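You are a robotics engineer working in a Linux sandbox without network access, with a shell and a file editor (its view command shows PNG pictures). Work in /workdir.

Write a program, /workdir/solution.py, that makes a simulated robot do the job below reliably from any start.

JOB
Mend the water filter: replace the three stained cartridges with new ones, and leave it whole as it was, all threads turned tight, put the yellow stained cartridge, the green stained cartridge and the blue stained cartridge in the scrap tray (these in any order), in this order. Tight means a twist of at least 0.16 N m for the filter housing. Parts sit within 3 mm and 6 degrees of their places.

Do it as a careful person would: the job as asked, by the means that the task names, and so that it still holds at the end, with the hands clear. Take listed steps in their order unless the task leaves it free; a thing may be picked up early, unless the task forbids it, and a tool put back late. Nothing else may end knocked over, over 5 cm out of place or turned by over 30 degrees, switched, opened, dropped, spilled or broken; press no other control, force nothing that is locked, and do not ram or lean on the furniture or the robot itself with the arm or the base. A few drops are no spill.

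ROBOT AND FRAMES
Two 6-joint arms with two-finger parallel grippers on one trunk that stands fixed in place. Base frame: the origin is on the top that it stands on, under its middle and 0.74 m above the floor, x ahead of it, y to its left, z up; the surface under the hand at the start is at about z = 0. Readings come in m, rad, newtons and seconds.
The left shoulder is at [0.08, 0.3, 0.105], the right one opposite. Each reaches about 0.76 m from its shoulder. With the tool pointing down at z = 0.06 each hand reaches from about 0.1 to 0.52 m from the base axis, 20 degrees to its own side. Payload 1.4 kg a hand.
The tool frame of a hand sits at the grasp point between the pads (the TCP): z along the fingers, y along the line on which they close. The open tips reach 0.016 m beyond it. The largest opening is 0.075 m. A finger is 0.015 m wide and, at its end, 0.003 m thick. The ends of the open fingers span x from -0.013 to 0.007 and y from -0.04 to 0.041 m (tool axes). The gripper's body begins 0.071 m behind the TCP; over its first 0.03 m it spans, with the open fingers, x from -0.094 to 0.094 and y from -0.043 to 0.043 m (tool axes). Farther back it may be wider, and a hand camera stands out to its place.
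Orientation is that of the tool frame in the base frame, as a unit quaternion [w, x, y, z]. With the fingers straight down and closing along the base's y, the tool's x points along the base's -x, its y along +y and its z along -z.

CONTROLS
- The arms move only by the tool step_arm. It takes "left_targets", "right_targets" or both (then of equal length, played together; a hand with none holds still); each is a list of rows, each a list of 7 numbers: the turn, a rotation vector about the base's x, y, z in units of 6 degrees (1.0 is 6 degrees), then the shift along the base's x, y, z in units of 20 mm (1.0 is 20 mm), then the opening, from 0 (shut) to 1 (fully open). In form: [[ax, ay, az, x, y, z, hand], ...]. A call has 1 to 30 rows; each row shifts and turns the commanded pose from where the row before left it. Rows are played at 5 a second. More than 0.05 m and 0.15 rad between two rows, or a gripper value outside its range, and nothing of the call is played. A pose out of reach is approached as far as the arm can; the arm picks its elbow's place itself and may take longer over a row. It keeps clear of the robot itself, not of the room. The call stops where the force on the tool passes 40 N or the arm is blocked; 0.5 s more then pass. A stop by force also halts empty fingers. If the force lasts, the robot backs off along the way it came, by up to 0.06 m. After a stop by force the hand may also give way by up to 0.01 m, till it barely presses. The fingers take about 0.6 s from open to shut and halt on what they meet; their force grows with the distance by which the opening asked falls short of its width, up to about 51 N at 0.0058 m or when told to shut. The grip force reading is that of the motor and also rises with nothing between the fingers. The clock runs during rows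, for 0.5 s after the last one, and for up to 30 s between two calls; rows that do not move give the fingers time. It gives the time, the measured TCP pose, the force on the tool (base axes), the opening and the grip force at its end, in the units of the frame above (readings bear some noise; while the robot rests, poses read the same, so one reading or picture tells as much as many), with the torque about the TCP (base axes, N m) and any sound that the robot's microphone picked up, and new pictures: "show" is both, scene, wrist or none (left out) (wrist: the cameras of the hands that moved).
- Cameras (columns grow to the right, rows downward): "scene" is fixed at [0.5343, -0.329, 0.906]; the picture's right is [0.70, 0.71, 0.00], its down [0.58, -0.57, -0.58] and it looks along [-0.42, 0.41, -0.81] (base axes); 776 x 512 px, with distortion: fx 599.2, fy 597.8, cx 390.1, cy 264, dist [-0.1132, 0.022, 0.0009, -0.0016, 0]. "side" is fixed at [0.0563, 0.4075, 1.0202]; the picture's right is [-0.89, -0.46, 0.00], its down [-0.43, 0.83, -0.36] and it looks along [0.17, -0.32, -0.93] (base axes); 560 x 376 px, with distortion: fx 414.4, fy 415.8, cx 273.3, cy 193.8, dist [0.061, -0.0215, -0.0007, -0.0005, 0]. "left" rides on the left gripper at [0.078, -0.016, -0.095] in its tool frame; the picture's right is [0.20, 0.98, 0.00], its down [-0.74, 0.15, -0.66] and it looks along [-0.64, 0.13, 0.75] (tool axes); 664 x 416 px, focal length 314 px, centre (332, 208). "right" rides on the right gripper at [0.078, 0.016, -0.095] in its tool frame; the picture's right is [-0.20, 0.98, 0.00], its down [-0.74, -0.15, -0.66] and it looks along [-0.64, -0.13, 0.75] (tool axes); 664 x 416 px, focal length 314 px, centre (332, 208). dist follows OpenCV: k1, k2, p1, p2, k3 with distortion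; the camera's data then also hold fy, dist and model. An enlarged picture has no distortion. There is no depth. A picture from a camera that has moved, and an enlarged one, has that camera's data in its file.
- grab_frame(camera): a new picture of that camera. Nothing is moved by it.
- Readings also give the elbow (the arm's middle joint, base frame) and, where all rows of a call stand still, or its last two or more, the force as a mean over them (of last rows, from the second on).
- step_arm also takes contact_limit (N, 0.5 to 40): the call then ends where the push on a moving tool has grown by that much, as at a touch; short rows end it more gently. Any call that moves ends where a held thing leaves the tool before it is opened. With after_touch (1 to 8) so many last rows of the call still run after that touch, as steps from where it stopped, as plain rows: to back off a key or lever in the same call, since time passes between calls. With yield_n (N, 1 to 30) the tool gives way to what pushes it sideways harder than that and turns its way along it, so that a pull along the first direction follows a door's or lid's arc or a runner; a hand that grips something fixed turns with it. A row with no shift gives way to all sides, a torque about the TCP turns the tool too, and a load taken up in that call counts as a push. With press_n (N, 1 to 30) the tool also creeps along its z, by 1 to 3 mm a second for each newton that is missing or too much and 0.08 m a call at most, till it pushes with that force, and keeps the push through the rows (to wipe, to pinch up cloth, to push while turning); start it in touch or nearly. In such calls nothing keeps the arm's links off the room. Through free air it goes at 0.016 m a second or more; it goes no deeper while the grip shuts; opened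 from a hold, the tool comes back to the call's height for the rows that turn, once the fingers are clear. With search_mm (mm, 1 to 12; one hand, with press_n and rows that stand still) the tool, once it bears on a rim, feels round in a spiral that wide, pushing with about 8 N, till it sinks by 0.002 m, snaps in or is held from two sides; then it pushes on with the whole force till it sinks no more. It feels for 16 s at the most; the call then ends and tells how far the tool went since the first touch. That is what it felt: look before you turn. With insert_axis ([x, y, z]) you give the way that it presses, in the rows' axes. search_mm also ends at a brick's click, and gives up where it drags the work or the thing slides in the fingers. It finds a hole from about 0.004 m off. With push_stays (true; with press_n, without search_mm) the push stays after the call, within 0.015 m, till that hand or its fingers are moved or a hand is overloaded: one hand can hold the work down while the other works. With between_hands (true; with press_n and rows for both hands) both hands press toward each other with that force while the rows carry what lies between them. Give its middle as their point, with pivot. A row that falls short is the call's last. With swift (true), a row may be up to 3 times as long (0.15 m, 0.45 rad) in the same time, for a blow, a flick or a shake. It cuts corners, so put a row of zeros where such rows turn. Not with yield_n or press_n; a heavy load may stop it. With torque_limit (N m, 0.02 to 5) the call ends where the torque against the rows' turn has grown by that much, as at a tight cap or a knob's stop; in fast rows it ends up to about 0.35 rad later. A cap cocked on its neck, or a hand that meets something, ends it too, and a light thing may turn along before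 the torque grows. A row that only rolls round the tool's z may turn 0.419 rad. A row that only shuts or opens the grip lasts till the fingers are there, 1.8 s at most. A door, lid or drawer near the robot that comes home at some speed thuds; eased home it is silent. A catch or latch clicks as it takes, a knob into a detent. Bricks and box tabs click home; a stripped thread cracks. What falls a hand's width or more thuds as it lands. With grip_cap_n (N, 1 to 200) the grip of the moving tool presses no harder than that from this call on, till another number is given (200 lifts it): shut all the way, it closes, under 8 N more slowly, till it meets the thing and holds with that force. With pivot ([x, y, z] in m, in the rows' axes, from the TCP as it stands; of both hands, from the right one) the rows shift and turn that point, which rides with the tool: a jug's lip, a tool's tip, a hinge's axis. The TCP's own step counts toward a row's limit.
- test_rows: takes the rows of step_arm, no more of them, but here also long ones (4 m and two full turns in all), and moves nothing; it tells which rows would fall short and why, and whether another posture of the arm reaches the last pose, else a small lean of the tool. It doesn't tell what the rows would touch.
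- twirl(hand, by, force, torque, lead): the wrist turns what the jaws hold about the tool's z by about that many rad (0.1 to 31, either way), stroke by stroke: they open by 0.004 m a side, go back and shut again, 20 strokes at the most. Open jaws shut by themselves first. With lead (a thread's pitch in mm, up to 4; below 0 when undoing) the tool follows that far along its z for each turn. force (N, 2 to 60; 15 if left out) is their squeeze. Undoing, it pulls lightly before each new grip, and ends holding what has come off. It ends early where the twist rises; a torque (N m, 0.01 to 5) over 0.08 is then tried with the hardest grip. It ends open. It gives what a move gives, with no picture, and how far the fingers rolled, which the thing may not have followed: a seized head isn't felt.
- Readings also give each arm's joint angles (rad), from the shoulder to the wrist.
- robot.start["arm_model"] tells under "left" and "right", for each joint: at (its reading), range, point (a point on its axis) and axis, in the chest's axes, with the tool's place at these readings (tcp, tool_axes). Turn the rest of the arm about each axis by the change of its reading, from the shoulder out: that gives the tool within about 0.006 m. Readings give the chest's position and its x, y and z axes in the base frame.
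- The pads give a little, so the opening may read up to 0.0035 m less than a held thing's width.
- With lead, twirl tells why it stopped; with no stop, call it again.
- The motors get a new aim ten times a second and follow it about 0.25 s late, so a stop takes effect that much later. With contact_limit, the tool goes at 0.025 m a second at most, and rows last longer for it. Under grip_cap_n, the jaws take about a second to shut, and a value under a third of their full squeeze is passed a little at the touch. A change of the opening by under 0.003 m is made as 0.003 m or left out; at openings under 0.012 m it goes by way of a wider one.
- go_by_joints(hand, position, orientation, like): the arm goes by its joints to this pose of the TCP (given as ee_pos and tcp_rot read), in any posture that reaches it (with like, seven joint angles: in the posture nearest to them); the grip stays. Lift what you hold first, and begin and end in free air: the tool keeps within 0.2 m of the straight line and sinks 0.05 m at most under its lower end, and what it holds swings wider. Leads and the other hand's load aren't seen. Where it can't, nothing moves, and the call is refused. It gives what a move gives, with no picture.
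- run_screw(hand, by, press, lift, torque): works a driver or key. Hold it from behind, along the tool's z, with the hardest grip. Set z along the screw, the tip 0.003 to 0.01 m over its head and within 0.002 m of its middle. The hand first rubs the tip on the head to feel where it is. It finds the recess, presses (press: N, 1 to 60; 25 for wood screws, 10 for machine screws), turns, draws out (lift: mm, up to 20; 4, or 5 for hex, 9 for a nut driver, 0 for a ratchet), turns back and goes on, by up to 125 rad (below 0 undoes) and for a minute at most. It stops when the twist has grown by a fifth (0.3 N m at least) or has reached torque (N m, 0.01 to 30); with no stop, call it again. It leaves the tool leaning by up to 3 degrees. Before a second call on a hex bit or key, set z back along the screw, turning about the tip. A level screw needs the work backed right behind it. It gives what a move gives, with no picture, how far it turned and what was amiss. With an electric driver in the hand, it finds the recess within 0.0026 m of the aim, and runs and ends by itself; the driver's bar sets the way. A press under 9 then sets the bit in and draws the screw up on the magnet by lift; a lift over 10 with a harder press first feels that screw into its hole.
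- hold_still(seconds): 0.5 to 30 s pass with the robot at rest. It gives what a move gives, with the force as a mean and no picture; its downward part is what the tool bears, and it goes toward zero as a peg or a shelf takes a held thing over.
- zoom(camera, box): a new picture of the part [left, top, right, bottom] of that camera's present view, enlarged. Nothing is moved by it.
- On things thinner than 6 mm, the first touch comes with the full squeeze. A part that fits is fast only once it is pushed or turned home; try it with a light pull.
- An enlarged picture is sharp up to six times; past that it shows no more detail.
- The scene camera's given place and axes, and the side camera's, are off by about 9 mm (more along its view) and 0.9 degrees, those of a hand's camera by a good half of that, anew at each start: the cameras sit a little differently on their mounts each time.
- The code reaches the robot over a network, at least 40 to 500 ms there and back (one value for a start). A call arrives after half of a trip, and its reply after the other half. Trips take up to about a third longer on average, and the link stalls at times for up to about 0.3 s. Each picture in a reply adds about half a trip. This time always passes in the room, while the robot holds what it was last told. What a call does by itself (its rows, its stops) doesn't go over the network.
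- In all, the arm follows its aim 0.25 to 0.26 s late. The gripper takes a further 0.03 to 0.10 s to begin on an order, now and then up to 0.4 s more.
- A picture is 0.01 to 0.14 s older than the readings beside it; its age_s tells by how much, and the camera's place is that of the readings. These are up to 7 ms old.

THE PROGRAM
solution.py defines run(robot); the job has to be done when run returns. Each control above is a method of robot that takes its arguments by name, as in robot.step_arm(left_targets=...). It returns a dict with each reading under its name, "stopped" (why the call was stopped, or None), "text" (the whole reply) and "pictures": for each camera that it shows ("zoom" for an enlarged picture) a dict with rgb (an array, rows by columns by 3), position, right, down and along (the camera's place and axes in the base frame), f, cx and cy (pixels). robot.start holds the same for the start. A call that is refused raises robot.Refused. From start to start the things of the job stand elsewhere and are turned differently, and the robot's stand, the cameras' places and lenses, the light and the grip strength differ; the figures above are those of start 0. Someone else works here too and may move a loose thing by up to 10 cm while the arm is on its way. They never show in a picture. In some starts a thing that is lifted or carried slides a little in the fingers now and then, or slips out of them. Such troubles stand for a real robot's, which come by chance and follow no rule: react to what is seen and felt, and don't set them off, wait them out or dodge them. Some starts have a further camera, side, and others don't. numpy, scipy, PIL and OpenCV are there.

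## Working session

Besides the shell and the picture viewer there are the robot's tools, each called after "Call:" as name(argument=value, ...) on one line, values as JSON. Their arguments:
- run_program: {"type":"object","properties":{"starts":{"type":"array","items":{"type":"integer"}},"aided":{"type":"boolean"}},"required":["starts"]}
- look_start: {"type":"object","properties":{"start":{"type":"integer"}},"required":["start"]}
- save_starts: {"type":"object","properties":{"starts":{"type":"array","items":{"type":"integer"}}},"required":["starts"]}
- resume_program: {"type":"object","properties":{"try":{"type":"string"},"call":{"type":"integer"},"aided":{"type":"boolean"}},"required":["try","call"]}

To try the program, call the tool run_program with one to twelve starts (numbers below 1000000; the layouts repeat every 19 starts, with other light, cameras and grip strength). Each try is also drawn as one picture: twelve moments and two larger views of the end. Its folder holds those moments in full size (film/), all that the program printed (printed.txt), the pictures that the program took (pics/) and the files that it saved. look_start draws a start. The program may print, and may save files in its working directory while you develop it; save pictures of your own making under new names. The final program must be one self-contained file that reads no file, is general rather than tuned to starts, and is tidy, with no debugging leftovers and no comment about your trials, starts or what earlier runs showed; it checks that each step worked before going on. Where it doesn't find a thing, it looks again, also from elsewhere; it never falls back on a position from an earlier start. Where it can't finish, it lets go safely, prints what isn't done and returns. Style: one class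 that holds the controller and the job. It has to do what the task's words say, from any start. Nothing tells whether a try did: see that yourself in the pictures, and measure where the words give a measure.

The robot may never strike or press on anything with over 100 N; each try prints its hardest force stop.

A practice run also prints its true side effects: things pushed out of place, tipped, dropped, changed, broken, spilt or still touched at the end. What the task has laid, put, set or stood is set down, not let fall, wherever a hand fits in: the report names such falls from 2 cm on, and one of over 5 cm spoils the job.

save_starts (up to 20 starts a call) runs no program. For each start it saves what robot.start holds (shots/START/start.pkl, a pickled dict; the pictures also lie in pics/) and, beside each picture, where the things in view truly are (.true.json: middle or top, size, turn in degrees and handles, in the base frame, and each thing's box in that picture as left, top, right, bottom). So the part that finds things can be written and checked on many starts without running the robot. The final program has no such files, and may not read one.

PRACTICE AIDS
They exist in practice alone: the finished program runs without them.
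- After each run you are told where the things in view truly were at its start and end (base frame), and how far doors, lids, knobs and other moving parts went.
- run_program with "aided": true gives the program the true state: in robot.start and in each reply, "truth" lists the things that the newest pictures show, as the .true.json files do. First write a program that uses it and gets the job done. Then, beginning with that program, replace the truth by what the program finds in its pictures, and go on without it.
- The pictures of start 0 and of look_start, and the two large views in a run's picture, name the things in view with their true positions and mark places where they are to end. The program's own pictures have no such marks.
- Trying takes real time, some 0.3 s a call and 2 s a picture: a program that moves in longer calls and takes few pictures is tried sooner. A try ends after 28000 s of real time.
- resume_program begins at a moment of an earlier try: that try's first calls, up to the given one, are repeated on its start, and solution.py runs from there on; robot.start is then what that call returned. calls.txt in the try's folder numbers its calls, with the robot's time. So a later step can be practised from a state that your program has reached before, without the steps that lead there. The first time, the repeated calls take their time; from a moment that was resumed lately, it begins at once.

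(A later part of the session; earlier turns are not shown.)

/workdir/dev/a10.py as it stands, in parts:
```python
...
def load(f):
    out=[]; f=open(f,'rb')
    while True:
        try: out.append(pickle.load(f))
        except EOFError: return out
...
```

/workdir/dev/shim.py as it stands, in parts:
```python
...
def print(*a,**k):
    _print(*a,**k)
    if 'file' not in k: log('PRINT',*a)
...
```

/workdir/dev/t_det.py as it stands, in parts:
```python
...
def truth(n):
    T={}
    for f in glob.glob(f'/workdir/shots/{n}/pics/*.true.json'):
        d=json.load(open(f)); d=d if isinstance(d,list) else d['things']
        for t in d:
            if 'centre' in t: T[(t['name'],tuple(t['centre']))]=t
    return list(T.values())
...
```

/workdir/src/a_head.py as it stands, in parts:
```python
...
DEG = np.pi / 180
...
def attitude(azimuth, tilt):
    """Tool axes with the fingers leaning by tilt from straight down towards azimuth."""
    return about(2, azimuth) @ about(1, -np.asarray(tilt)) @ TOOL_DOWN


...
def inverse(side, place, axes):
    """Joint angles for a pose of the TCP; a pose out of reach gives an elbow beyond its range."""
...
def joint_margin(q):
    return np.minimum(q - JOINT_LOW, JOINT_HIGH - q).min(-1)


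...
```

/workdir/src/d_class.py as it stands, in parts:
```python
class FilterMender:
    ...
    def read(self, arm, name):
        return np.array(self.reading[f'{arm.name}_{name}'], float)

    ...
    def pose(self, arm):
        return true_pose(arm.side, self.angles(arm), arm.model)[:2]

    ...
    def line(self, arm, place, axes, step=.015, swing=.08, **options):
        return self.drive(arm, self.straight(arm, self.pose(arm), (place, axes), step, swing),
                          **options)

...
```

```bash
                half = np.r_[np.where(np.arange(2) == i, .002, TRAY_HALF), TRAY_RIM / 2]
                found.append(solid(centre, half, 0, axes))
        return found

    def clearance(self, arm, q, but=(), loaded=True):
        """For each posture: the least distance of the arm, and of its load, from anything."""
        place, axes, joints = true_pose(arm.side, q, arm.model)
        balls = hand_balls(arm.side, FULL_GAP)
        if arm.load and loaded:
            balls = np.vstack([balls, load_balls(arm.grasp)])
        points = place[..., None, :] + balls[:, :3] @ np.swapaxes(axes, -1, -2)
        other = self.robot_base() + arm_base(-arm.side) * [1, 1, 0]
        solids = self.solids(*but) + [column(other, .1, .5)]
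        upper = joints[..., 1:2, :] - joints[..., :1, :]
        offset = points - joints[..., :1, :]
        along = np.clip((offset * upper).sum(-1) / (upper * upper).sum(-1), 0, 1)[..., None]
        nearest = np.minimum(np.minimum(distance(points, solids), points[..., 2]),
                             np.linalg.norm(offset - along * upper, axis=-1) - .04)
        forearm = np.concatenate([joints[..., 2:, :], joints[..., 1:3, :].mean(-2)[..., None, :]], -2)
        return np.minimum((nearest - balls[:, 3]).min(-1), distance(forearm, solids).min(-1) - .045)

    # ------------------------------------------------------------ travelling

    def route(self, arm, goal):
        """Joint angles of start, two waypoints and goal of a short way that keeps clear."""
        start = self.angles(arm)
        ends = self.clearance(arm, np.array([start, goal]))
        t = np.linspace(0, 3, 37)[:, None]
        blend = np.maximum(1 - np.abs(t - np.arange(4)), 0)
        mean = start + np.outer([.25, .75], goal - start)
        spread, best = np.outer([1, 1], [.2, .2, .25, .25, .15, .15]), None
        for count in (1, 60, 50, 50, 40, 40):
            noise = self.random.normal(size=(count, 2, 6)) + self.random.normal(size=(count, 1, 6))
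            noise[0] = 0
            routes = np.concatenate([np.tile(start, (count, 1, 1)), mean + .7 * spread * noise,
                                     np.tile(goal, (count, 1, 1))], 1)
            q = blend @ routes
            steps = np.linalg.norm(np.diff(q, axis=1), axis=-1)
            gone = np.cumsum(steps, 1)
            wanted = np.minimum(np.minimum(ends[0] + .04 * gone, ends[1] + .04 * (gone[:, -1:] - gone)),
                                .025)
            lack = np.maximum(wanted - self.clearance(arm, q[:, 1:]) - .002, 0).max(1)
            limit = np.minimum(joint_margin(routes[:, 1:3]).min(1) - .05, 0)
            cost = gone[:, -1] + 150 * lack - 30 * limit
            order = np.argsort(cost)
            if best is None or cost[order[0]] < best[0]:
                best = cost[order[0]], lack[order[0]], routes[order[0]]
            if count == 1 and best[1] == 0:
                return np.array([start, goal])
            if count > 1:
                mean, spread = best[2][1:3], .7 * spread
        if best[1] > .012:
            raise RuntimeError(f'the {arm.name} arm finds no clear way')
        return best[2]

    def travel(self, arm, goal):
        route = self.route(arm, goal)
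        gone = np.r_[0, np.cumsum(np.abs(np.diff(route, axis=0)).max(1) + 1e-6)]
        t = gone[-1] * eased(int(gone[-1] / .075) + 2)
        self.drive(arm, np.column_stack([np.interp(t, gone, angles) for angles in route.T]))
        if arm.load and not self.holds(arm, arm.load):
            raise RuntimeError(f'{arm.load.name} slipped out of the fingers')

    def rest(self, arm, outward=REST_TURNS[0]):
        """Fold the arm, turned outward, where it is in nobody's way."""
        if arm.rest != outward:
            azimuth = arm.side * outward
            place = arm_base(arm.side) + .23 * heading(azimuth) + .125 * UP
            self.travel(arm, inverse(arm.side, place, attitude(azimuth, 25 * DEG)))
            arm.rest = outward

    def make_room(self, arm):
        for other in self.arms:
            if other is not arm:
                self.rest(other)

    # ------------------------------------------------------------ the fixed cameras

    def fixed_view(self, name, whole=None, target=None, half=.09):
        """A picture from a fixed camera; given its whole view, an enlargement round the target."""
        if whole is None:
            picture = self.call('grab_frame', camera=name)['pictures'][name]
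        else:
            size = np.array(whole.rgb.shape[1::-1])
            reach = half * whole.focal[0] / np.linalg.norm(target - whole.eye) * size / size[1]
            reach = np.minimum(reach, size / 2 - 1)
            centre = np.clip(project(whole, target), reach, size - reach)
            box = [int(edge) for edge in (*centre - reach, *centre + reach)]
            picture = self.call('zoom', camera=name, box=box)['pictures']['zoom']
        camera = self.cameras[name]
        view = make_view(picture, camera.doubt)
        view.eye, view.axes = camera.turn @ view.eye + camera.shift, camera.turn @ view.axes
        return view

    def fixed_views(self):
        """Whole views of the fixed cameras, with the arms out of the way in one place after another."""
        for outward in REST_TURNS:
            for arm in self.arms:
                self.rest(arm, outward)
            yield {name: self.fixed_view(name) for name in self.cameras}

    def set_filter(self, centre, row):
        """Move the filter in the mind, and with it all that stands on its stations."""
        if self.centre is not None:
            axes = about(2, row - self.row)
            for thing in self.things:
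                if thing.site == 'station':
                    thing.foot, thing.axis = centre + axes @ (thing.foot - self.centre), axes @ thing.axis
        self.centre, self.row = np.r_[centre[:2], DECK], row

    def find_filter(self):
        """Find the filter, and correct the fixed cameras by how it looks to them."""
        for views in self.fixed_views():
            found = []
            for name, whole in views.items():
                _, centre, row = sight_filter(whole)
                if centre is None:
                    continue
                feet = [centre + k * STATION_PITCH * heading(row) for k in (-1, 0, 1)]
                parts = [*map(ring, COLOURS, feet), *(part(HOUSING_BANDS, foot) for foot in feet)]
                view = self.fixed_view(name, whole, centre + .05 * UP, .15)
                seen = fit(view, parts, [0, 0, .15, .03, .03, 0], wide=True)
                if seen.share > .35 and seen.score > .55:
                    found.append((seen.share * seen.score * -view.axes[2, 2], name, view, seen))
            if found:
                break
        else:
            raise RuntimeError('the filter was not found')
        first, centre, last = (item.foot for item in max(found)[3].parts[:3])
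        self.set_filter(centre, np.arctan2(*(last - first)[1::-1]))
        for thing in (*self.housings.values(), *self.stained.values()):
            thing.foot, thing.site, thing.seated = self.station(thing.colour), 'station', True
        for _, name, view, seen in found:
            camera, (first, there, last) = self.cameras[name], (item.foot for item in seen.parts[:3])
            spin = about(2, self.row - np.arctan2(*(last - first)[1::-1]))
            camera.turn = spin @ seen.view.axes @ view.axes.T
            camera.shift = centre + spin @ (seen.view.eye - there) - camera.turn @ view.eye
            camera.doubt = CORRECTED_DOUBT

    def find_tray(self):
        for views in self.fixed_views():
            score, centre, angle = max((sight_tray(view, TABLE_MIDDLE, TABLE_HALF, self.blinds())
                                        for view in views.values()), key=lambda found: found[0])
            if score > .7:
                self.tray = Record(centre=centre, angle=angle)
                return
        raise RuntimeError('the scrap tray was not found')

    def candidates(self, view, thing, centre, half, count):
        """Where the thing may be standing, by its colours."""
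        centres = grid(centre * [1, 1, 0] + thing.length / 2 * UP, half, .004)
        others = self.blinds(thing)
        centres = centres[distance(centres, self.solids(thing)) > thing.radius - .008]
        return sightings(view, thing.bands, centres, [UP], others, count)

    def confirm(self, view, thing, guess):
        """Take the thing to be near the guess if its outline fits there."""
        seen = fit(view, [guess], ON_TABLE, self.blinds(thing), wide=True)
        if seen.score < .62 or seen.share < .4 or seen.edges < 20:
            return False
        thing.foot, thing.axis, thing.seated = seen.parts[0].foot, seen.parts[0].axis, False
        thing.site = 'tray' if self.in_tray(middle(thing)) else 'table'
        return True

    def in_tray(self, places, margin=0.):
        if not self.tray:
            return np.zeros(places.shape[:-1], bool)
        local = (places - self.tray.centre) @ about(2, self.tray.angle)
        return (np.abs(local[..., :2]) < TRAY_HALF - margin).all(-1)

    def find_things(self):
        """Find every thing whose place is not known."""
        for views in self.fixed_views():
            for thing in (thing for thing in self.things if thing.site is None):
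                guesses = [(score, name, guess) for name, view in views.items() for score, guess
                           in self.candidates(view, thing, TABLE_MIDDLE, TABLE_HALF, 2)]
                for score, name, guess in sorted(guesses, key=lambda found: -found[0])[:3]:
                    if score > .45 and self.confirm(
                            self.fixed_view(name, views[name], middle(guess)), thing, guess):
                        break
            missing = [thing.name for thing in self.things if thing.site is None]
            if not missing:
                return
        raise RuntimeError(f'{missing[0]} was not found')

    # ------------------------------------------------------------ the hand cameras

    def hand_view(self, arm, doubt=CALIBRATED_DOUBT):
        view = make_view(self.call('grab_frame', camera=arm.name)['pictures'][arm.name], doubt)
        (place, axes), (eye, optics) = self.pose(arm), camera_mount(arm.side, arm.model)
        view.eye, view.axes = place + axes @ eye, axes @ optics
        fingers = finger_parts(self.read(arm, 'finger_gap'))
        view.blinds = [carried(item, place, axes) for item in fingers]
        return view

    def viewpoints(self, arm, points, blinds, room=.02):
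        """Postures near the points, and the share of them that the hand camera sees from each."""
        draw, centre = partial(self.random.uniform, size=700), points.mean(0)
        radial = np.arctan2(*(centre - arm_base(arm.side))[1::-1])
        azimuth = radial + draw(-1, 1) * draw(.3, 1.7)
        tilt = draw(0, .65)
        if arm.load:
            tilt = np.arctan2(-arm.grasp.axis[0], -arm.grasp.axis[2]) + draw(-.25, .1)
        place = centre - draw(-.03, .2)[:, None] * heading(azimuth + draw(-.6, .6))
        place[:, 2] = draw(.11, .27)
        axes = attitude(azimuth, tilt)
        q = true_angles(arm.side, place, axes, arm.model)
        usable = joint_margin(q) > .08
        usable[usable] = self.clearance(arm, q[usable]) > room
        place, axes, (eye, optics) = place[usable], axes[usable], camera_mount(arm.side, arm.model)
        local = (points - place[:, None]) @ axes
        sight = (local - eye) @ optics
        shown = (np.abs(sight[..., :2]) < sight[..., 2:] * [.95, .6]).all(-1)
        shown &= ~hidden(local, eye, finger_parts(arm.gap) + ([arm.grasp] if arm.load else []))
        shown &= ~hidden(np.broadcast_to(points, local.shape), (place + axes @ eye)[:, None], blinds)
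        if not shown.any():
            raise RuntimeError(f'the {arm.name} hand finds no place to look from')
        return q[usable], (shown * ramp(sight[..., 2], .7, .22)).mean(1)

    def look(self, arm, points, blinds, near, visited):
        """Take a picture of the points from a posture like near and unlike those visited."""
        self.make_room(arm)
        q, shown = self.viewpoints(arm, points, blinds)
        merit = shown - .25 * np.linalg.norm(q - near, axis=1)
        for old in visited:
            merit -= .5 * ramp(np.linalg.norm(q - old, axis=1), .7, 0)
        visited.append(q[merit.argmax()])
        self.travel(arm, visited[-1])
        return self.hand_view(arm)

    def calibrate(self, arm):
        """Learn the arm's errors from views of the filter in postures that differ widely."""
        self.make_room(arm)
        parts, visited, brightest = self.filter_parts(), [], 0
        while len(arm.sights) < 6:
            if len(visited) > 11:
                raise RuntimeError(f'the {arm.name} hand camera does not see the filter')
            q, shown = self.viewpoints(arm, marks(parts), [], .04 if arm.sights else .055)
            novelty = np.min([np.linalg.norm(q - old, axis=1) for old in visited] or [0 * shown], 0)
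            merit = np.minimum(shown, .65) + .3 * np.minimum(novelty, 1.5) * (len(arm.sights) > 0)
            high = true_pose(arm.side, q, arm.model)[0][:, 2] > .17
            visited.append(q[(merit + .1 * shown + .2 * np.minimum(novelty, .5) + high).argmax()])
            self.travel(arm, visited[-1])
            view = self.hand_view(arm, (2 * DEG, .012) if arm.sights else (4.5 * DEG, .02))
            brightest = np.maximum(brightest, view.rgb.max(2))
            arm.tips = fingertips(brightest)
            seen = fit(view, parts, STILL, self.blinds(*parts), wide=True)
            if seen.edges > 100 and seen.share > .45 and seen.score > .6:
                floor = camera_spread(seen.pivot - seen.view.eye, (.1 * DEG, .0005))
                spread = np.linalg.inv(seen.certainty + np.eye(6)) + floor
                arm.sights.append((self.angles(arm), seen.view.eye, seen.view.axes, seen.pivot,
                                   np.linalg.cholesky(np.linalg.inv(spread)).T))
                self.solve_model(arm)

    def solve_model(self, arm):
        q, eyes, optics, pivots, weights = map(np.array, zip(*arm.sights))
        levers = np.einsum('nj,nji->ni', pivots - eyes, optics)
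        first = forward(arm.side, arm.first)[0]

        def misses(model):
            place, axes, _ = true_pose(arm.side, q, model)
            eye, mount = camera_mount(arm.side, model)
            seem = np.c_[turn_vector(axes @ mount @ optics.transpose(0, 2, 1)),
                         place + np.einsum('nij,nj->ni', axes, eye + levers @ mount.T) - pivots]
            found = [model / MODEL_SPREAD, np.einsum('nij,nj->ni', weights, seem).ravel(),
                     (true_pose(arm.side, arm.first, model)[0] - first) / [.025, .025, .012]]
            if arm.tips is not None:
                sight = (FINGERTIP + np.outer([-1, 1], [0, .039, 0]) - eye) @ mount
                pixels = sight[:, :2] / sight[:, 2:] * arm.optics[0] + arm.optics[1]
                found.append((pixels - arm.tips).ravel() / .6)
            return np.concatenate(found)

        arm.model = least_squares(misses, arm.model, x_scale=MODEL_SPREAD, loss='soft_l1',
                                  f_scale=2., max_nfev=25).x

    def measure_filter(self, view):
        """Update the filter's place; gives the view as corrected by it, or None."""
        parts = self.filter_parts()
        for freedom, wide in (([0, 0, .02, .004, .004, 0], False), ([0, 0, .15, .04, .04, 0], True)):
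            seen = fit(view, parts, freedom, self.blinds(*parts), wide)
            if seen.edges > 50 and seen.share > .5 and seen.score > .6:
                first, centre, last = (item.foot for item in seen.parts[:3])
                self.set_filter(centre, np.arctan2(*(last - first)[1::-1]))
                return seen.view
        return None

    def measure(self, view, thing):
        """Update the thing's place from a view of a hand camera; tells whether it was seen."""
        if thing.site != 'station':
            guesses = self.candidates(view, thing, middle(thing), .14, 2)
            return any(self.confirm(view, thing, guess) for score, guess in guesses if score > .45)
        view = self.measure_filter(view)
        if view is None:
            return False
        for wide in (False, True):
            seen = fit(view, [thing], ON_STATION, self.blinds(thing), wide)
            if seen.edges > 30 and seen.share > .45 and seen.score > .55:
                thing.foot, thing.axis = seen.parts[0].foot, seen.parts[0].axis
                offset = thing.foot - self.station(thing.colour)
                thing.seated = (np.hypot(*offset[:2]) < .004 and thing.axis[2] > np.cos(4 * DEG)
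                                and offset[2] < self.seat_height(thing) + .003)
                return True
        return False

    def seat_height(self, thing):
        return THREAD_RISE if thing.bands is HOUSING_BANDS else 0.

    def station_marks(self, colour):
        rings = [ring(other, self.station(other)) for other in (*COLOURS, colour)]
        return marks(rings + [housing for housing in self.housings.values() if housing.tight])[::2]

    def inspect(self, arm, thing, near):
        """Measure a thing with the hand camera, from up to three places."""
        points, visited = marks([thing]), []
        blinds = [other for other in self.placed(thing) if other.site != 'station']
        if thing.site == 'station':
            points = np.vstack([points, points, self.station_marks(thing.colour)])
        else:
            blinds = self.placed(thing)
        for _ in range(3):
            if self.measure(self.look(arm, points, blinds, near, visited), thing):
                return
        if thing.site != 'station' or not getattr(thing, 'tight', False):
            thing.site, thing.seated = None, False
        raise RuntimeError(f'{thing.name} is not where it was')

    def measure_load(self, arm, view):
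        """Update how the load lies in the fingers."""
        place, axes = self.pose(arm)
        view = Record(**{**vars(view), 'doubt': (.02 * DEG, .0001)})
        for wide in (False, True):
            seen = fit(view, [carried(arm.grasp, place, axes)], IN_FINGERS * (1 + wide), (), wide,
                       axes, place)
            if seen.edges > 30 and seen.share > .45:
                arm.grasp = seen_from(seen.parts[0], place, axes)
                return True
        return False

    # ------------------------------------------------------------ planning grasps

    def rise(self, thing, site):
        """How far the thing has to go straight up to be free, and the open hand to be above it."""
        if site == 'station' and thing.bands is HOUSING_BANDS:
            return CARTRIDGE_LENGTH + .012 - THREAD_RISE
        return .06

    def ways(self, arm, thing, grasp, target, rise):
        """Tool poses that have the grasped thing at the target, for each spin, with their merit."""
        axes = frame(target.axis) @ about(2, SPINS) @ frame(grasp.axis).T
        place = target.foot - axes @ grasp.foot
        q = true_angles(arm.side, place + np.outer([0, rise / 2, rise], UP)[:, None], axes, arm.model)
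        merit = ramp(joint_margin(q).min(0), .05, .2)
        usable = merit > 0
        if usable.any():
            room = self.clearance(arm, q[:, usable], [thing], loaded=False).min(0)
            merit[usable] = np.minimum(merit[usable], ramp(room, .003, .022))
        merit *= 1 - .15 * np.abs(q[0, :, 4] - np.pi / 2) - .08 * np.abs(q[0, :, 5])
        return place, axes, q[2], merit

    def best_way(self, arm, thing, grasp, target, site):
        rise = self.rise(thing, site)
        place, axes, hover, merit = self.ways(arm, thing, grasp, target, rise)
        i = merit.argmax()
        if merit[i] <= 0:
            raise RuntimeError(f'the {arm.name} hand has no room for {thing.name}')
        return Record(place=place[i], axes=axes[i], hover=hover[i], above=place[i] + rise * UP)

    def merits(self, thing, target, site):
        """For each arm and tilt: how well the thing can be taken from the target or put there."""
        rise = self.rise(thing, site)
        return np.array([[self.ways(arm, thing, grasp_of(thing, tilt), target, rise)[3].max()
                          for tilt in TILTS] for arm in self.arms]) * (1 - .02 * np.arange(len(TILTS)))

    def seat(self, thing):
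        return part(thing.bands, self.station(thing.colour) + self.seat_height(thing) * UP)

    def tray_places(self, thing):
        """Places in the tray, those first that have room around them and leave most to the rest."""
        axes = about(2, self.tray.angle)
        feet = self.tray.centre + grid(TRAY_FLOOR * UP, TRAY_HALF - .039, .02) @ axes.T
        others = [middle(other) for other in self.placed(thing)]
        room = np.linalg.norm((feet[:, None] - others)[..., :2], axis=-1).min(1)
        far = np.linalg.norm(feet - self.centre, axis=1)
        order = np.argsort(-np.minimum(room, .075) - .05 * far)
        return [part(thing.bands, feet[i]) for i in order if room[i] > .05]

    def table_places(self, thing):
        """Bare places on the table, those first that have room around them and are near."""
        feet = grid(TABLE_MIDDLE, (.25, .45), .025)
        free = np.any([bare(self.fixed_view(name), feet, thing.radius + .015)
                       for name in self.cameras], 0)
        room = distance(feet + .02 * UP, self.solids(thing)) - thing.radius
        ahead = (feet - self.centre) @ heading(self.row + np.pi / 2)
        reach = np.min([np.linalg.norm((feet - arm_base(arm.side))[:, :2], axis=1)
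                        for arm in self.arms], 0)
        cost = (np.linalg.norm(feet - self.station(thing.colour), axis=1) + 5 * np.maximum(.07 - room, 0)
                + 2 * np.maximum(.22 - reach, 0) + 2 * np.maximum(.14 - ahead, 0))
        free &= (room > .025) & ~self.in_tray(feet, -.03) & (ahead > -.05)
        return [part(thing.bands, feet[i]) for i in np.argsort(cost) if free[i]]

    def plan(self, thing, targets, site, onward=None):
        """The (merit, arm, tilt, target) for a transfer; onward are the merits of its next goal."""
        holder = [arm for arm in self.arms if arm.load is thing]
        source = None if holder else self.merits(thing, thing, thing.site)
        best = (0, None, None, None)
        for rank, target in enumerate(targets[:60]):
            if best[0] > .8 - .015 * rank:
                break
            there = self.merits(thing, target, site)
            if holder:
                arm, tilt = holder[0], None
                merit = self.ways(arm, thing, arm.grasp, target, self.rise(thing, site))[3].max()
            else:
                both = np.minimum(source, there) + .01 * (source + there) * (source * there > 0)
                i, k = np.unravel_index(both.argmax(), both.shape)
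                merit, arm, tilt = both[i, k], self.arms[i], TILTS[k]
            if onward is not None:
                merit = min(merit, .05 + np.minimum(there, onward).max())
            if merit * (1 - .01 * rank) > best[0]:
                best = (merit * (1 - .01 * rank), arm, tilt, target)
        return best

    # ------------------------------------------------------------ handling

    def pick(self, arm, thing, tilt):
        grasp = grasp_of(thing, tilt)
        self.inspect(arm, thing, self.best_way(arm, thing, grasp, thing, thing.site).hover)
        way = self.best_way(arm, thing, grasp, thing, thing.site)
        self.travel(arm, way.hover)
        self.approach(arm, way.place, way.axes, .002)
        self.grip(arm, thing)
        arm.grasp = seen_from(thing, *self.pose(arm))
        arm.grasp.foot[1] -= (arm.grasp.foot + thing.grip_height * arm.grasp.axis)[1]
        arm.load, thing.site, thing.seated = thing, 'hand', False
        self.line(arm, way.above, way.axes, step=.01, learn=.3)
        if not self.holds(arm, thing):
            raise RuntimeError(f'{thing.name} slipped out of the fingers')

    def load_height(self, arm, target):
        """How far the foot of the load still is above the target."""
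        return (carried(arm.grasp, *self.pose(arm)).foot - target.foot)[2]

    def lower(self, arm, way, target):
        """Set the load down on what lies under it."""
        for push in (.004, .008, .013):
            self.line(arm, way.place - push * UP, way.axes, step=.005, learn=0)
            if self.load_height(arm, target) < .002:
                return
        raise RuntimeError(f'{arm.load.name} does not come down')

    def release(self, arm, way, site):
        thing, left = arm.load, carried(arm.grasp, *self.pose(arm))
        self.set_fingers(arm, FULL_GAP)
        thing.foot, thing.axis, thing.site, arm.load = left.foot, left.axis, site, None
        self.line(arm, way.place + .06 * UP, way.axes, step=.01)
        self.inspect(arm, thing, self.angles(arm))

    def set_down(self, arm, target, site):
        thing = arm.load
        self.travel(arm, self.best_way(arm, thing, arm.grasp, target, site).hover)
        self.measure_load(arm, self.hand_view(arm))
        way = self.best_way(arm, thing, arm.grasp, target, site)
        self.line(arm, way.place + .012 * UP, way.axes)
        self.lower(arm, way, target)
        self.release(arm, way, site)

    def insert(self, arm):
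        """Put the load on its station: a cartridge over the spigot, a housing over the neck."""
        thing, visited = arm.load, []
        near = self.best_way(arm, thing, arm.grasp, self.seat(thing), 'station').hover
        blinds = [other for other in self.placed() if other.site != 'station']
        for _ in range(3):
            view = self.look(arm, self.station_marks(thing.colour), blinds, near, visited)
            self.measure_load(arm, view)
            view.blinds.append(carried(arm.grasp, *self.pose(arm)))
            if self.measure_filter(view):
                break
        else:
            raise RuntimeError('the filter is not where it was')
        target = self.seat(thing)
        way = self.best_way(arm, thing, arm.grasp, target, 'station')
        entry = (NECK_HEIGHT - THREAD_RISE) if thing.bands is HOUSING_BANDS else SPIGOT_HEIGHT
        self.travel(arm, way.hover)
        for _ in range(3):
            self.approach(arm, way.place + (entry + .005) * UP, way.axes, .001)
            pressed = way.place + (entry - .011) * UP
            self.line(arm, pressed, way.axes, step=.004, learn=0)
            if self.load_height(arm, target) > max(entry - .006, entry / 2):
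                self.wiggle(arm, pressed, way.axes)
            if self.load_height(arm, target) < max(entry - .006, entry / 2):
                if thing.bands is not HOUSING_BANDS:
                    self.lower(arm, way, target)
                return self.release(arm, way, 'station')
            self.line(arm, way.place + (entry + .015) * UP, way.axes, step=.005, learn=0)
            self.measure_load(arm, self.hand_view(arm))
            way.place, way.axes = upright_pose(arm.grasp, way.axes, target)
        self.line(arm, way.above, way.axes, step=.01)
        raise RuntimeError(f'{thing.name} does not go on its station')

    def wiggle(self, arm, place, axes):
        """Circle and twist the load a little while it bears lightly on a rim."""
        t = np.linspace(0, 1, 25)[1:]
        radius = .004 * np.sin(np.pi * t)[:, None]
        self.drive(arm, true_angles(arm.side, place + radius * heading(4 * np.pi * t),
                                    about(2, .2 * np.sin(2 * np.pi * t)) @ axes, arm.model), learn=0)

    def transfer(self, thing, site):
        """Bring the thing to its station or the tray, by way of the table if need be."""
        targets = [self.seat(thing)] if site == 'station' else self.tray_places(thing)
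        merit, arm, tilt, target = self.plan(thing, targets, site)
        if merit < .15:
            return self.park(thing, site)
        if not arm.load:
            self.pick(arm, thing, tilt)
        if site == 'station':
            return self.insert(arm)
        self.set_down(arm, target, site)

    def park(self, thing, site):
        """Stand the thing on the table, where it can be taken again for the given site."""
        goal = self.seat(thing) if site == 'station' else self.tray_places(thing)[0]
        merit, arm, tilt, target = self.plan(thing, self.table_places(thing), 'table',
                                             self.merits(thing, goal, site))
        if not merit:
            raise RuntimeError(f'no way was found to move {thing.name}')
        if not arm.load:
            self.pick(arm, thing, tilt)
        self.set_down(arm, target, 'table')

    # ------------------------------------------------------------ the threads

    def plan_strokes(self, housing, arms):
        """The arm, and the tool's axes at the ends of the longest stroke that has room."""
        best, target = (0, None, None, None), part(housing.bands, housing.foot)
        for arm, tilt in product(arms, TILTS[:7]):
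            _, axes, hover, merit = self.ways(arm, housing, grasp_of(housing, tilt), target, .05)
            for first, steps in product(range(len(SPINS)), range(3, 9)):
                span = np.arange(first, first + steps + 1) % len(SPINS)
                value = min(merit[span].min(), .7) * steps ** .7 * (1 - .5 * abs(tilt - 22 * DEG))
                if value > best[0]:
                    best = (value + .01 * merit[span].mean(), arm, axes[span[[0, -1]]],
                            hover[span[[0, -1]]])
        if not best[0]:
            raise RuntimeError(f'there is no room to turn {housing.name}')
        return best[1:]

    def wind(self, housing, way, amount):
        """Turn a housing by strokes, undoing it if way is 1; tells whether it came tight."""
        arm, _, hovers = self.plan_strokes(housing, self.arms)
        self.inspect(arm, housing, hovers.mean(0))
        _, ends, hovers = self.plan_strokes(housing, [arm])
        (first, last), turned, tight = ends[::way], 0, False
        self.travel(arm, hovers[::way][0])
        while turned < amount and not tight:
            place = housing.foot + housing.grip_height * UP
            self.line(arm, place, first, swing=.12)
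            self.grip(arm, housing)
            housing.free = housing.tight = False
            before = self.pose(arm)[1]
            if way > 0:
                self.line(arm, place + .001 * UP, last, swing=.1, learn=0)
            else:
                tight = self.tightening_stroke(arm, place - .002 * UP, last)
            step = abs(turn_vector(self.pose(arm)[1] @ before.T)[2])
            height = housing.foot[2] + way * step * THREAD_PITCH / (2 * np.pi)
            housing.foot = np.r_[housing.foot[:2], np.clip(height, DECK, DECK + THREAD_RISE)]
            turned += step
            self.set_fingers(arm, FULL_GAP)
        place, axes = self.pose(arm)
        self.line(arm, place + .05 * UP, axes)
        return arm, tight

    def tightening_stroke(self, arm, place, last):
        """One clockwise stroke; tells whether the twist of a tight thread was felt."""
        if self.line(arm, place, last, swing=.075, learn=0, torque_limit=.3):
            if self.read(arm, 'moment')[2] < TIGHT_TWIST - .1:
                return False
        felt = 0
        for _ in range(5):
            command = forward(arm.side, arm.command)
            onward = inverse(arm.side, command[0], about(2, -4 * DEG) @ command[1])
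            if joint_margin(onward) < .01:
                break
            self.send(arm, [onward])
            felt += self.read(arm, 'moment')[2] > TIGHT_TWIST
            if felt == 2:
                return True
        return False

    def unscrew(self, housing):
        risen = (housing.foot[2] - DECK) / THREAD_PITCH * 2 * np.pi * (not housing.tight)
        self.wind(housing, 1, max(THREAD_TURN - risen, 0) + 2.2)
        housing.free = True

    def tighten(self, housing):
        arm, tight = self.wind(housing, -1, THREAD_TURN + 2.5 * np.pi)
        self.inspect(arm, housing, self.angles(arm))
        if not (tight and housing.seated and housing.foot[2] < DECK + .002):
            housing.seated = housing.seated and housing.foot[2] < DECK + THREAD_RISE / 2
            raise RuntimeError(f'{housing.name} did not come tight')
        housing.tight, housing.foot, housing.axis = True, self.station(housing.colour), UP

    # ------------------------------------------------------------ the job

    def next_step(self):
        """The first thing that is still to do, or None."""
        if self.centre is None:
            return self.find_filter
        for arm in self.arms:
            if len(arm.sights) < 6:
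                return partial(self.calibrate, arm)
        if not self.tray:
            return self.find_tray
        if any(thing.site is None for thing in self.things):
            return self.find_things
        for colour in COLOURS:
            housing, stained, new = self.housings[colour], self.stained[colour], self.new[colour]
            if housing.site == 'station' and not (housing.free or new.seated and housing.seated):
                return partial(self.unscrew, housing)
            if not new.seated:
                if housing.site in ('station', 'hand'):
                    return partial(self.park, housing, 'station')
                if stained.site in ('station', 'hand'):
                    return partial(self.park, stained, 'tray')
                return partial(self.transfer, new, 'station')
            if not housing.seated:
                return partial(self.transfer, housing, 'station')
            if not housing.tight:
                return partial(self.tighten, housing)
        for stained in self.stained.values():
            if stained.site != 'tray':
                return partial(self.transfer, stained, 'tray')
        return None

    def free_hands(self):
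        """After a setback: note a lost load, let go of what is fixed, and rise into free air."""
        for arm in (arm for arm in self.arms if arm.rest is None):
            if arm.load and not self.holds(arm, arm.load):
                arm.load.site, arm.load = None, None
            if not arm.load and arm.gap < FULL_GAP:
                self.set_fingers(arm, FULL_GAP)
            place, axes = self.pose(arm)
            q = true_angles(arm.side, place + np.outer(np.arange(1, 13) * .01, UP), axes, arm.model)
            q = np.vstack([self.angles(arm), q[np.cumprod(joint_margin(q) > .04) > 0]])
            self.drive(arm, q[:np.minimum(self.clearance(arm, q), .02).argmax() + 1], learn=0)

    def begin(self):
        for arm in self.arms:
            self.realign(arm)
            place, axes = self.pose(arm)
            self.line(arm, np.r_[place[0] - .03, place[1], .16], axes)
            self.line(arm, np.r_[place[0] - .08, place[1], .22], attitude(0., 25 * DEG))

    def work(self):
        setbacks = 0
        for _ in range(90):
            step = self.next_step()
            if step is None or setbacks > 12:
                break
            try:
                step()
            except RuntimeError as setback:
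                print(f'Setback: {setback}.')
                setbacks += 1
                self.free_hands()
        for arm in self.arms:
            self.rest(arm)


def run(robot):
    mender = FilterMender(robot)
    mender.begin()
    mender.work()
E
python - <<'E'
s=open('/workdir/src/a_head.py').read()
s=s.replace("# Hue, its half width","""# Base, tap, spout and leaflet as (centre, half size, rounding, lean), with x along the row.
FILTER_SOLIDS = [([-.027, 0, .017], [.165, .0525, .017], 0, 0), ([-.17, 0, .085], [0, 0, .085], .012, 0),
                 ([-.17, .03, .15], [0, .035, .02], .008, 0), ([.23, -.165, .13], [.31, .04, .15], 0, .29)]
# Hue, its half width""")
open('/workdir/src/a_head.py','w').write(s)
s=open('/workdir/src/b_vision.py').read()
s=s.replace("def fit(view, parts, freedom, others=(), wide=False, axes=np.eye(3)):","def fit(view, parts, freedom, others=(), wide=False, axes=np.eye(3), pivot=None):")
s=s.replace("    pivot = np.mean([middle(item) for item in parts], 0)\n","    pivot = np.mean([middle(item) for item in parts], 0) if pivot is None else pivot\n")
open('/workdir/src/b_vision.py','w').write(s)
s=open('/workdir/src/c_room.py').read()
s+='''

def upright_pose(grasp, axes, target):
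    """The tool pose nearest to the axes that has the grasped thing at the target."""
    axes = turn(np.cross(axes @ grasp.axis, target.axis)) @ axes
    return target.foot - axes @ grasp.foot, axes
'''
open('/workdir/src/c_room.py','w').write(s)
s=open('/workdir/src/d_class.py').read()
s=s.replace("            arm.tips = fingertips(brightest)\n","            tips = fingertips(brightest)\n            arm.tips = None if tips is None else (tips - view.centre) / view.focal\n")
s=s.replace("""                pixels = sight[:, :2] / sight[:, 2:] * arm.optics[0] + arm.optics[1]
                found.append((pixels - arm.tips).ravel() / .6)""","""                found.append((sight[:, :2] / sight[:, 2:] - arm.tips).ravel() / .002)""")
open('/workdir/src/d_class.py','w').write(s)
E
cat > dev/shim.py <<'E'


# ======== dev shim
import pickle as _pk, time as _tm, os as _os, json as _js, traceback as _tb
np.set_printoptions(precision=1,suppress=True,linewidth=220)
_L=open('log.txt','w'); _S=Record(n=0,depth=0,truth={},m=None,t0=_tm.time(),pic='')
def log(*a): print(f'{_S.n:4d}'+' '*_S.depth,*a,file=_L,flush=True)
def _short(x):
    if isinstance(x,Record):
        return getattr(x,'name',None) or (f'part{x.foot*1e3}' if hasattr(x,'foot') else 'rec')
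    if isinstance(x,(float,np.floating)): return f'{x:.2f}'
    if isinstance(x,(np.ndarray,list,dict)): return '.'
    if isinstance(x,tuple): return '('+','.join(map(_short,x))+')'
    return str(x)
def _tr(thing):
    nm='filter housing' if thing.bands is HOUSING_BANDS else 'stained cartridge' if 'stained' in thing.name else 'filter cartridge'
    T=_S.truth.get(nm)
    if not T or thing.foot is None: return ''
    c=middle(thing); t=min(T,key=lambda t:np.linalg.norm(np.array(t['centre'])-c))
    return f" TRUE {np.array(t['centre'])*1e3} tilt {t['tilt']} yaw {t['yaw']} d={(c-t['centre'])*1e3}"
def _wrap(name,post=None,pre=True):
    f=getattr(FilterMender,name)
    def g(s,*a,**k):
        if pre: log('>',name,*map(_short,a))
        _S.depth+=1
        try: r=f(s,*a,**k)
        finally: _S.depth-=1
        if post: post(s,r,*a,**k)
        return r
    setattr(FilterMender,name,g)
def _call(s,control,**k):
    _S.n+=1; r=_call0(s,control,**k)
    if r.get('truth'):
        new={}
        for t in r['truth']: new.setdefault(t['name'],[]).append(t)
        _S.truth.update(new)
    extra=[l for l in r['text'].split('\n') if l and not l.startswith(('t:','left_','right_','chest','left joints allow','right joints allow','truth'))]
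    if (extra and control not in('zoom','grab_frame')) or r['stopped']: log('!!',control,r['stopped'],str(extra)[:200])
    return r
_call0=FilterMender.call; FilterMender.call=_call
_fit0=fit
def fit(view,parts,freedom,others=(),wide=False,*a,**k):
    r=_fit0(view,parts,freedom,others,wide,*a,**k)
    log(f'fit n{len(parts)} w{int(wide)} edges {r.edges} share {r.share:.2f} score {r.score:.2f} d={(r.parts[0].foot-parts[0].foot)*1e3} cam {(r.view.eye-view.eye)*1e3} {turn_vector(r.view.axes@view.axes.T)/DEG}')
    if _CFG.get('draw',1):
        im=cv2.cvtColor(np.uint8(view.rgb),cv2.COLOR_RGB2BGR); v=r.view
        for it in r.parts:
            for e in outlines(v.eye,it):
                hid=hidden(e[0],v.eye,[*r.parts,*others,*v.blinds])
                for p,h in zip(project(v,e[0]),hid):
                    if abs(p).max()<3000: cv2.circle(im,(int(p[0]*8),int(p[1]*8)),8,(90,90,90) if h else (255,0,255),-1,cv2.LINE_AA,3)
        _os.makedirs('fits',exist_ok=True); _S.k=getattr(_S,'k',0)+1 if getattr(_S,'kn',0)==_S.n else 0; _S.kn=_S.n
        cv2.imwrite(f'fits/{_S.n:04d}_{_S.k}.jpg',im)
        vv={kk:vv for kk,vv in vars(view).items() if kk not in('maps','rgb')}
        _pk.dump((vv,parts,freedom,others,wide,a,k),open(f'fits/{_S.n:04d}_{_S.k}.pkl','wb'))
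    return r
def _st(s,arm): return f"F={s.read(arm,'contact_force')} M={s.read(arm,'moment')*100} gap={s.read(arm,'finger_gap')*1e3:.1f} gf={s.read(arm,'finger_force'):.0f}"
def _p_line(s,r,arm,place,axes,*a,**k):
    p,R=s.pose(arm); pt=arm.grasp.foot if arm.load else np.zeros(3)
    log(f"line {arm.name[0]} {place*1e3} e={(p-place+(R-axes)@pt)*1e3} er={turn_vector(R@axes.T)/DEG} {_st(s,arm)}")
def _p_travel(s,r,arm,goal):
    p,R=s.pose(arm); g,G,_=true_pose(arm.side,goal,arm.model)
    log(f"travel {arm.name[0]} {g*1e3} az {np.arctan2(G[1,2],G[0,2])/DEG:.0f} tilt {np.arccos(-G[2,2])/DEG:.0f} e={(p-g)*1e3} clr {s.clearance(arm,goal[None])[0]*1e3:.0f}")
def _p_thing(s,r,view,thing,*a):
    if r: log(f"= {thing.name} {thing.site} seated {thing.seated} foot {thing.foot*1e3} tilt {np.arccos(min(thing.axis[2],1))/DEG:.1f}"+(f" off {(thing.foot-s.station(thing.colour))*1e3}" if thing.site=='station' else '')+_tr(thing))
def _p_load(s,r,arm,view):
    g=arm.grasp; c=carried(g,*s.pose(arm)); t=Record(**{**vars(arm.load),'foot':c.foot,'axis':c.axis})
    log(f"= load {r} grip {(g.foot+g.axis*arm.load.grip_height)*1e3} tilt {np.arctan2(-g.axis[0],-g.axis[2])/DEG:.1f} {g.axis[1]/DEG:.1f}"+_tr(t))
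def _p_model(s,r,arm):
    z=arm.model; log('model',z[:6]/DEG,z[6:12]*1e3,z[12:15]/DEG,z[15:]*1e3,None if arm.tips is None else arm.tips.ravel()*314)
for _n in 'find_filter calibrate find_tray find_things unscrew tighten park transfer pick insert set_down inspect free_hands wiggle release'.split(): _wrap(_n)
_wrap('line',_p_line,0); _wrap('approach',_p_line,0); _wrap('travel',_p_travel,0); _wrap('measure',_p_thing,0); _wrap('confirm',_p_thing,0)
_wrap('measure_load',_p_load,0); _wrap('solve_model',_p_model,0)
_wrap('measure_filter',lambda s,r,v:log('= filter',r is not None,s.centre*1e3,f'{s.row/DEG:.1f}'),0)
_wrap('plan',lambda s,r,*a,**k:log('= plan',_short(r)),0)
_wrap('tightening_stroke',lambda s,r,arm,*a:log('= stroke',r,_st(s,arm)),0)
_wrap('grip',lambda s,r,arm,*a:log('= grip',_st(s,arm)),0)
def _next(s):
    step=_next0(s); _os.makedirs('cp',exist_ok=True)
    _pk.dump({k:v for k,v in vars(s).items() if k not in('robot','reading')},open(f'cp/{_S.n}.pkl','wb'))
    _S.steps=getattr(_S,'steps',0)+1
    log(f"---- t={s.reading['t']:.0f} real={_tm.time()-_S.t0:.0f} cpu={_tm.process_time():.0f}")
    return None if _S.steps>_CFG.get('steps',999) else step
_next0=FilterMender.next_step; FilterMender.next_step=_next
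_print=print
def print(*a,**k):
    _print(*a,**k)
    if 'file' not in k: log('PRINT',*a)
_run0=run
def run(robot):
    try:
        if not _CFG.get('resume'): return _run0(robot)
        m=FilterMender(robot); vars(m).update(_pk.load(open(_CFG['resume'],'rb'))); _S.n=int(_CFG['resume'].split('/')[-1][:-4])
        for t in m.housings.values(): t.bands=HOUSING_BANDS
        m.work()
    except Exception:
        log(_tb.format_exc()); raise
E
cat > dev/build.py <<'E'
import sys,glob
src=''.join(open(f).read() for f in sorted(glob.glob('/workdir/src/*.py')))
cfg=dict(a.split('=') for a in sys.argv[1:] if '=' in a)
for k in cfg:
    if cfg[k].isdigit(): cfg[k]=int(cfg[k])
if 'final' not in sys.argv: src+=f'\n_CFG={cfg!r}\n'+open('/workdir/dev/shim.py').read()
compile(src,'solution.py','exec'); open('/workdir/solution.py','w').write(src); print(len(src.split('\n')),'lines')
E
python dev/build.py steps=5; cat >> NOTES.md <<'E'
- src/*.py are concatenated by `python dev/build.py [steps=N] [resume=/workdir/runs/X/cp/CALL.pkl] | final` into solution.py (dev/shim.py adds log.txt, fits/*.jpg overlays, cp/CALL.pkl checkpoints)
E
```

```text
1642 lines
```

Call:
run_program(starts=[0], aided=true)

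```text
start 0: the program crashed; ended at 5 s after 4 calls; force stops 0; side effects: none; picture: runs/017_start0/film.png
truly, at the start (base frame, m): filter cartridge middle [0.19, -0.15, 0.048], turned 37.0 degrees; filter cartridge middle [0.292, -0.246, 0.048], turned 110.0 degrees; filter cartridge middle [0.126, -0.02, 0.048], turned 104.0 degrees; filter housing middle [0.345, 0.187, 0.093], turned -90.0 degrees; filter housing middle [0.345, 0.092, 0.093], turned -90.0 degrees; filter housing middle [0.345, -0.003, 0.093], turned -90.0 degrees; stained cartridge middle [0.345, 0.187, 0.082], turned -90.0 degrees; stained cartridge middle [0.345, 0.092, 0.082], turned -90.0 degrees; stained cartridge middle [0.345, -0.003, 0.082], turned -90.0 degrees; filter scrap top [0.295, 0.365, 0.004], turned -90.0 degrees; leaflet middle [0.542, 0.257, 0.133], turned -94.0 degrees; scrap tray middle [0.295, 0.365, 0.02], turned -90.0 degrees; filter base middle [0.345, 0.065, 0.085], turned -90.0 degrees; swivel spout middle [0.345, -0.563, 0.052], turned 0.0 degrees; limiter ring middle [0.205, -0.485, 0.005], turned -90.0 degrees; spout rest middle [0.345, -0.563, 0.023], turned 0.0 degrees
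truly, at the end (base frame, m): filter cartridge middle [0.19, -0.15, 0.048], turned 37.0 degrees; filter cartridge middle [0.292, -0.246, 0.048], turned 110.0 degrees; filter cartridge middle [0.126, -0.02, 0.048], turned 104.0 degrees; filter housing middle [0.345, 0.187, 0.093], turned -90.0 degrees; filter housing middle [0.345, 0.092, 0.093], turned -90.0 degrees; filter housing middle [0.345, -0.003, 0.093], turned -90.0 degrees; stained cartridge middle [0.345, 0.187, 0.082], turned -90.0 degrees; stained cartridge middle [0.345, 0.092, 0.082], turned -90.0 degrees; stained cartridge middle [0.345, -0.003, 0.082], turned -90.0 degrees; filter scrap top [0.295, 0.365, 0.004], turned -90.0 degrees; scrap tray middle [0.295, 0.365, 0.02], turned -90.0 degrees; leaflet middle [0.542, 0.257, 0.133], turned -94.0 degrees; swivel spout middle [0.345, -0.563, 0.052], turned 0.0 degrees; limiter ring middle [0.205, -0.485, 0.005], turned -90.0 degrees; spout rest middle [0.345, -0.563, 0.023], turned 0.0 degrees; filter base middle [0.345, 0.065, 0.085], turned -90.0 degrees
Traceback (most recent call last):
  File "solution.py", line 1636, in run
    if not _CFG.get('resume'): return _run0(robot)
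                                      ~~~~~^^^^^^^
  File "solution.py", line 1541, in run
    mender.begin()
    ~~~~~~~~~~~~^^
  File "solution.py", line 1520, in begin
    self.line(arm, np.r_[place[0] - .03, place[1], .16], axes)
    ~~~~~~~~~^^^^^^^^^^^^^^^^^^^^^^^^^^^^^^^^^^^^^^^^^^^^^^^^^
  File "solution.py", line 1570, in g
    try: r=f(s,*a,**k)
           ~^^^^^^^^^^
  File "solution.py", line 802, in line
    return self.drive(arm, self.straight(arm, self.pose(arm), (place, axes), step, swing),
                           ~~~~~~~~~~~~~^^^^^^^^^^^^^^^^^^^^^^^^^^^^^^^^^^^^^^^^^^^^^^^^^
  File "solution.py", line 798, in straight
    raise RuntimeError(f'the {arm.name} arm cannot reach along its way')
RuntimeError: the right arm cannot reach along its way
```

```bash
cd /workdir/dev; cat > t_lay.py <<'E'
from t_det import *
np.set_printoptions(precision=2)
for n in range(19):
    st=pickle.load(open(f'/workdir/shots/{n}/start.pkl','rb')); T=truth(n)
    H=np.array(sorted([t['centre'] for t in T if t['name']=='filter housing'],key=lambda c:c[1])); new=np.array([t['centre'][:2] for t in T if t['name']=='filter cartridge'])
    L=[t for t in T if t['name']=='leaflet'][0]
    print(n,np.array(st['left_ee_pos']),np.array(st['right_ee_pos']),'G',H[1][:2],'new',new.ravel(),'leaf',np.array(L['centre'][:2])-H[1][:2],L['yaw'])
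for r in (.25,.3,.34):
  for t in (0,5,10,15):
    print(r,t,[round(float(joint_margin(inverse(1,np.array([.06+r,.3,z]),attitude(0.,t*DEG)))),2) for z in (.12,.15,.17,.19,.21)])
E
python t_lay.py
```

```text
0 [0.4  0.29 0.12] [ 0.4  -0.29  0.12] G [0.34 0.09] new [ 0.19 -0.15  0.29 -0.25  0.13 -0.02] leaf [0.2  0.17] -94.0
1 [0.4  0.29 0.11] [ 0.4  -0.29  0.12] G [0.4  0.09] new [ 0.26  0.04  0.3  -0.22  0.33 -0.33] leaf [0.2  0.26] -96.0
2 [0.4  0.29 0.12] [ 0.4  -0.29  0.12] G [0.4  0.09] new [ 0.37 -0.16  0.18  0.1   0.25 -0.31] leaf [0.22 0.23] -90.0
3 [0.4  0.29 0.13] [ 0.4  -0.29  0.1 ] G [0.34 0.04] new [ 0.09 -0.17  0.25 -0.2   0.19  0.02] leaf [0.21 0.21] -83.0
4 [0.4  0.29 0.11] [ 0.4  -0.29  0.12] G [0.34 0.04] new [ 0.37 -0.21  0.28 -0.22  0.17  0.11] leaf [0.19 0.26] -96.0
5 [0.4  0.29 0.12] [ 0.4  -0.29  0.12] G [0.4  0.09] new [ 0.3  -0.31  0.19 -0.18  0.17  0.01] leaf [0.2  0.23] -86.0
6 [0.4  0.29 0.11] [ 0.4  -0.29  0.12] G [0.4  0.09] new [ 0.25 -0.29  0.24  0.04  0.23 -0.1 ] leaf [0.19 0.21] -89.0Traceback (most recent call last):
  File "/workdir/dev/t_lay.py", line 6, in <module>
    L=[t for t in T if t['name']=='leaflet'][0]
      ~~~~~~~~~~~~~~~~~~~~~~~~~~~~~~~~~~~~~~^^^
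IndexError: list index out of range
```

```bash
cd /workdir/dev; sed -i "s/if t\['name'\]=='leaflet'\]\[0\]/if t['name']=='leaflet']; L=L[0] if L else dict(centre=[9,9],yaw=0)/" t_lay.py; python t_lay.py | tail -25
```

```text
6 [0.4  0.29 0.11] [ 0.4  -0.29  0.12] G [0.4  0.09] new [ 0.25 -0.29  0.24  0.04  0.23 -0.1 ] leaf [0.19 0.21] -89.0
7 [0.31 0.29 0.12] [ 0.4  -0.29  0.13] G [0.4  0.19] new [ 0.29  0.06  0.35 -0.26  0.11 -0.15] leaf [8.61 8.81] 0
8 [0.4  0.29 0.12] [ 0.4  -0.29  0.12] G [ 0.34 -0.01] new [ 0.22 -0.22  0.19 -0.37  0.16 -0.14] leaf [0.2  0.19] -96.0
9 [0.4  0.29 0.12] [ 0.4  -0.29  0.12] G [0.4  0.09] new [ 0.35 -0.21  0.2  -0.02  0.22 -0.19] leaf [0.18 0.16] -92.0
10 [0.4  0.29 0.12] [ 0.4  -0.29  0.12] G [ 0.34 -0.06] new [ 0.21 -0.42  0.19 -0.27  0.21 -0.12] leaf [0.18 0.23] -91.0
11 [0.4  0.29 0.12] [ 0.4  -0.29  0.12] G [0.4  0.09] new [ 0.28 -0.06  0.24  0.07  0.22 -0.23] leaf [0.21 0.28] -86.0
12 [0.4  0.29 0.12] [ 0.4  -0.29  0.12] G [0.34 0.04] new [ 0.14 -0.18  0.24  0.01  0.16  0.01] leaf [0.2  0.22] -89.0
13 [0.4  0.29 0.12] [ 0.4  -0.29  0.12] G [ 0.34 -0.01] new [ 0.23 -0.3   0.17 -0.18  0.22  0.02] leaf [0.22 0.19] -91.0
14 [0.4  0.29 0.12] [ 0.31 -0.29  0.13] G [ 0.27 -0.  ] new [ 0.01 -0.12  0.11  0.07  0.21  0.07] leaf [ 0.31 -0.02] -135.0
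15 [0.4  0.29 0.11] [ 0.4  -0.29  0.12] G [0.4  0.09] new [ 0.36 -0.31  0.28 -0.32  0.18 -0.07] leaf [0.2  0.18] -98.0
16 [0.4  0.29 0.12] [ 0.31 -0.29  0.13] G [ 0.34 -0.06] new [ 0.44 -0.31  0.28 -0.36  0.24 -0.21] leaf [0.21 0.3 ] -84.0
17 [0.4  0.29 0.12] [ 0.4  -0.29  0.12] G [0.4  0.09] new [ 0.24  0.11  0.39 -0.24  0.23 -0.21] leaf [0.19 0.19] -89.0
18 [0.4  0.29 0.12] [ 0.4  -0.29  0.12] G [0.29 0.04] new [ 0.06 -0.13  0.21 -0.19  0.27 -0.34] leaf [0.21 0.25] -91.0
0.25 0 [0.24, 0.12, 0.04, -0.05, -0.13]
0.25 5 [0.32, 0.2, 0.12, 0.03, -0.05]
0.25 10 [0.4, 0.28, 0.2, 0.12, 0.03]
0.25 15 [0.48, 0.36, 0.28, 0.2, 0.12]
0.3 0 [0.2, 0.08, -0.01, -0.1, -0.19]
0.3 5 [0.3, 0.18, 0.09, 0.01, -0.09]
0.3 10 [0.39, 0.27, 0.19, 0.11, 0.02]
0.3 15 [0.49, 0.37, 0.29, 0.21, 0.12]
0.34 0 [0.14, 0.01, -0.08, -0.18, -0.31]
0.34 5 [0.25, 0.13, 0.04, -0.06, -0.16]
0.34 10 [0.36, 0.24, 0.15, 0.06, -0.03]
0.34 15 [0.47, 0.35, 0.27, 0.18, 0.09]
```

```bash
cd /workdir; python - <<'E'
s=open('src/d_class.py').read()
s=s.replace("""            place, axes = self.pose(arm)
            self.line(arm, np.r_[place[0] - .03, place[1], .16], axes)
            self.line(arm, np.r_[place[0] - .08, place[1], .22], attitude(0., 25 * DEG))
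""","""            x, y, _ = self.pose(arm)[0]
            self.line(arm, np.array([x - .04, y, .2]), attitude(0., 20 * DEG))
""")
open('src/d_class.py','w').write(s)
E
python dev/build.py steps=5; wc -l src/*
```

```text
1641 lines
  199 src/a_head.py
  429 src/b_vision.py
   67 src/c_room.py
  846 src/d_class.py
 1541 total
```

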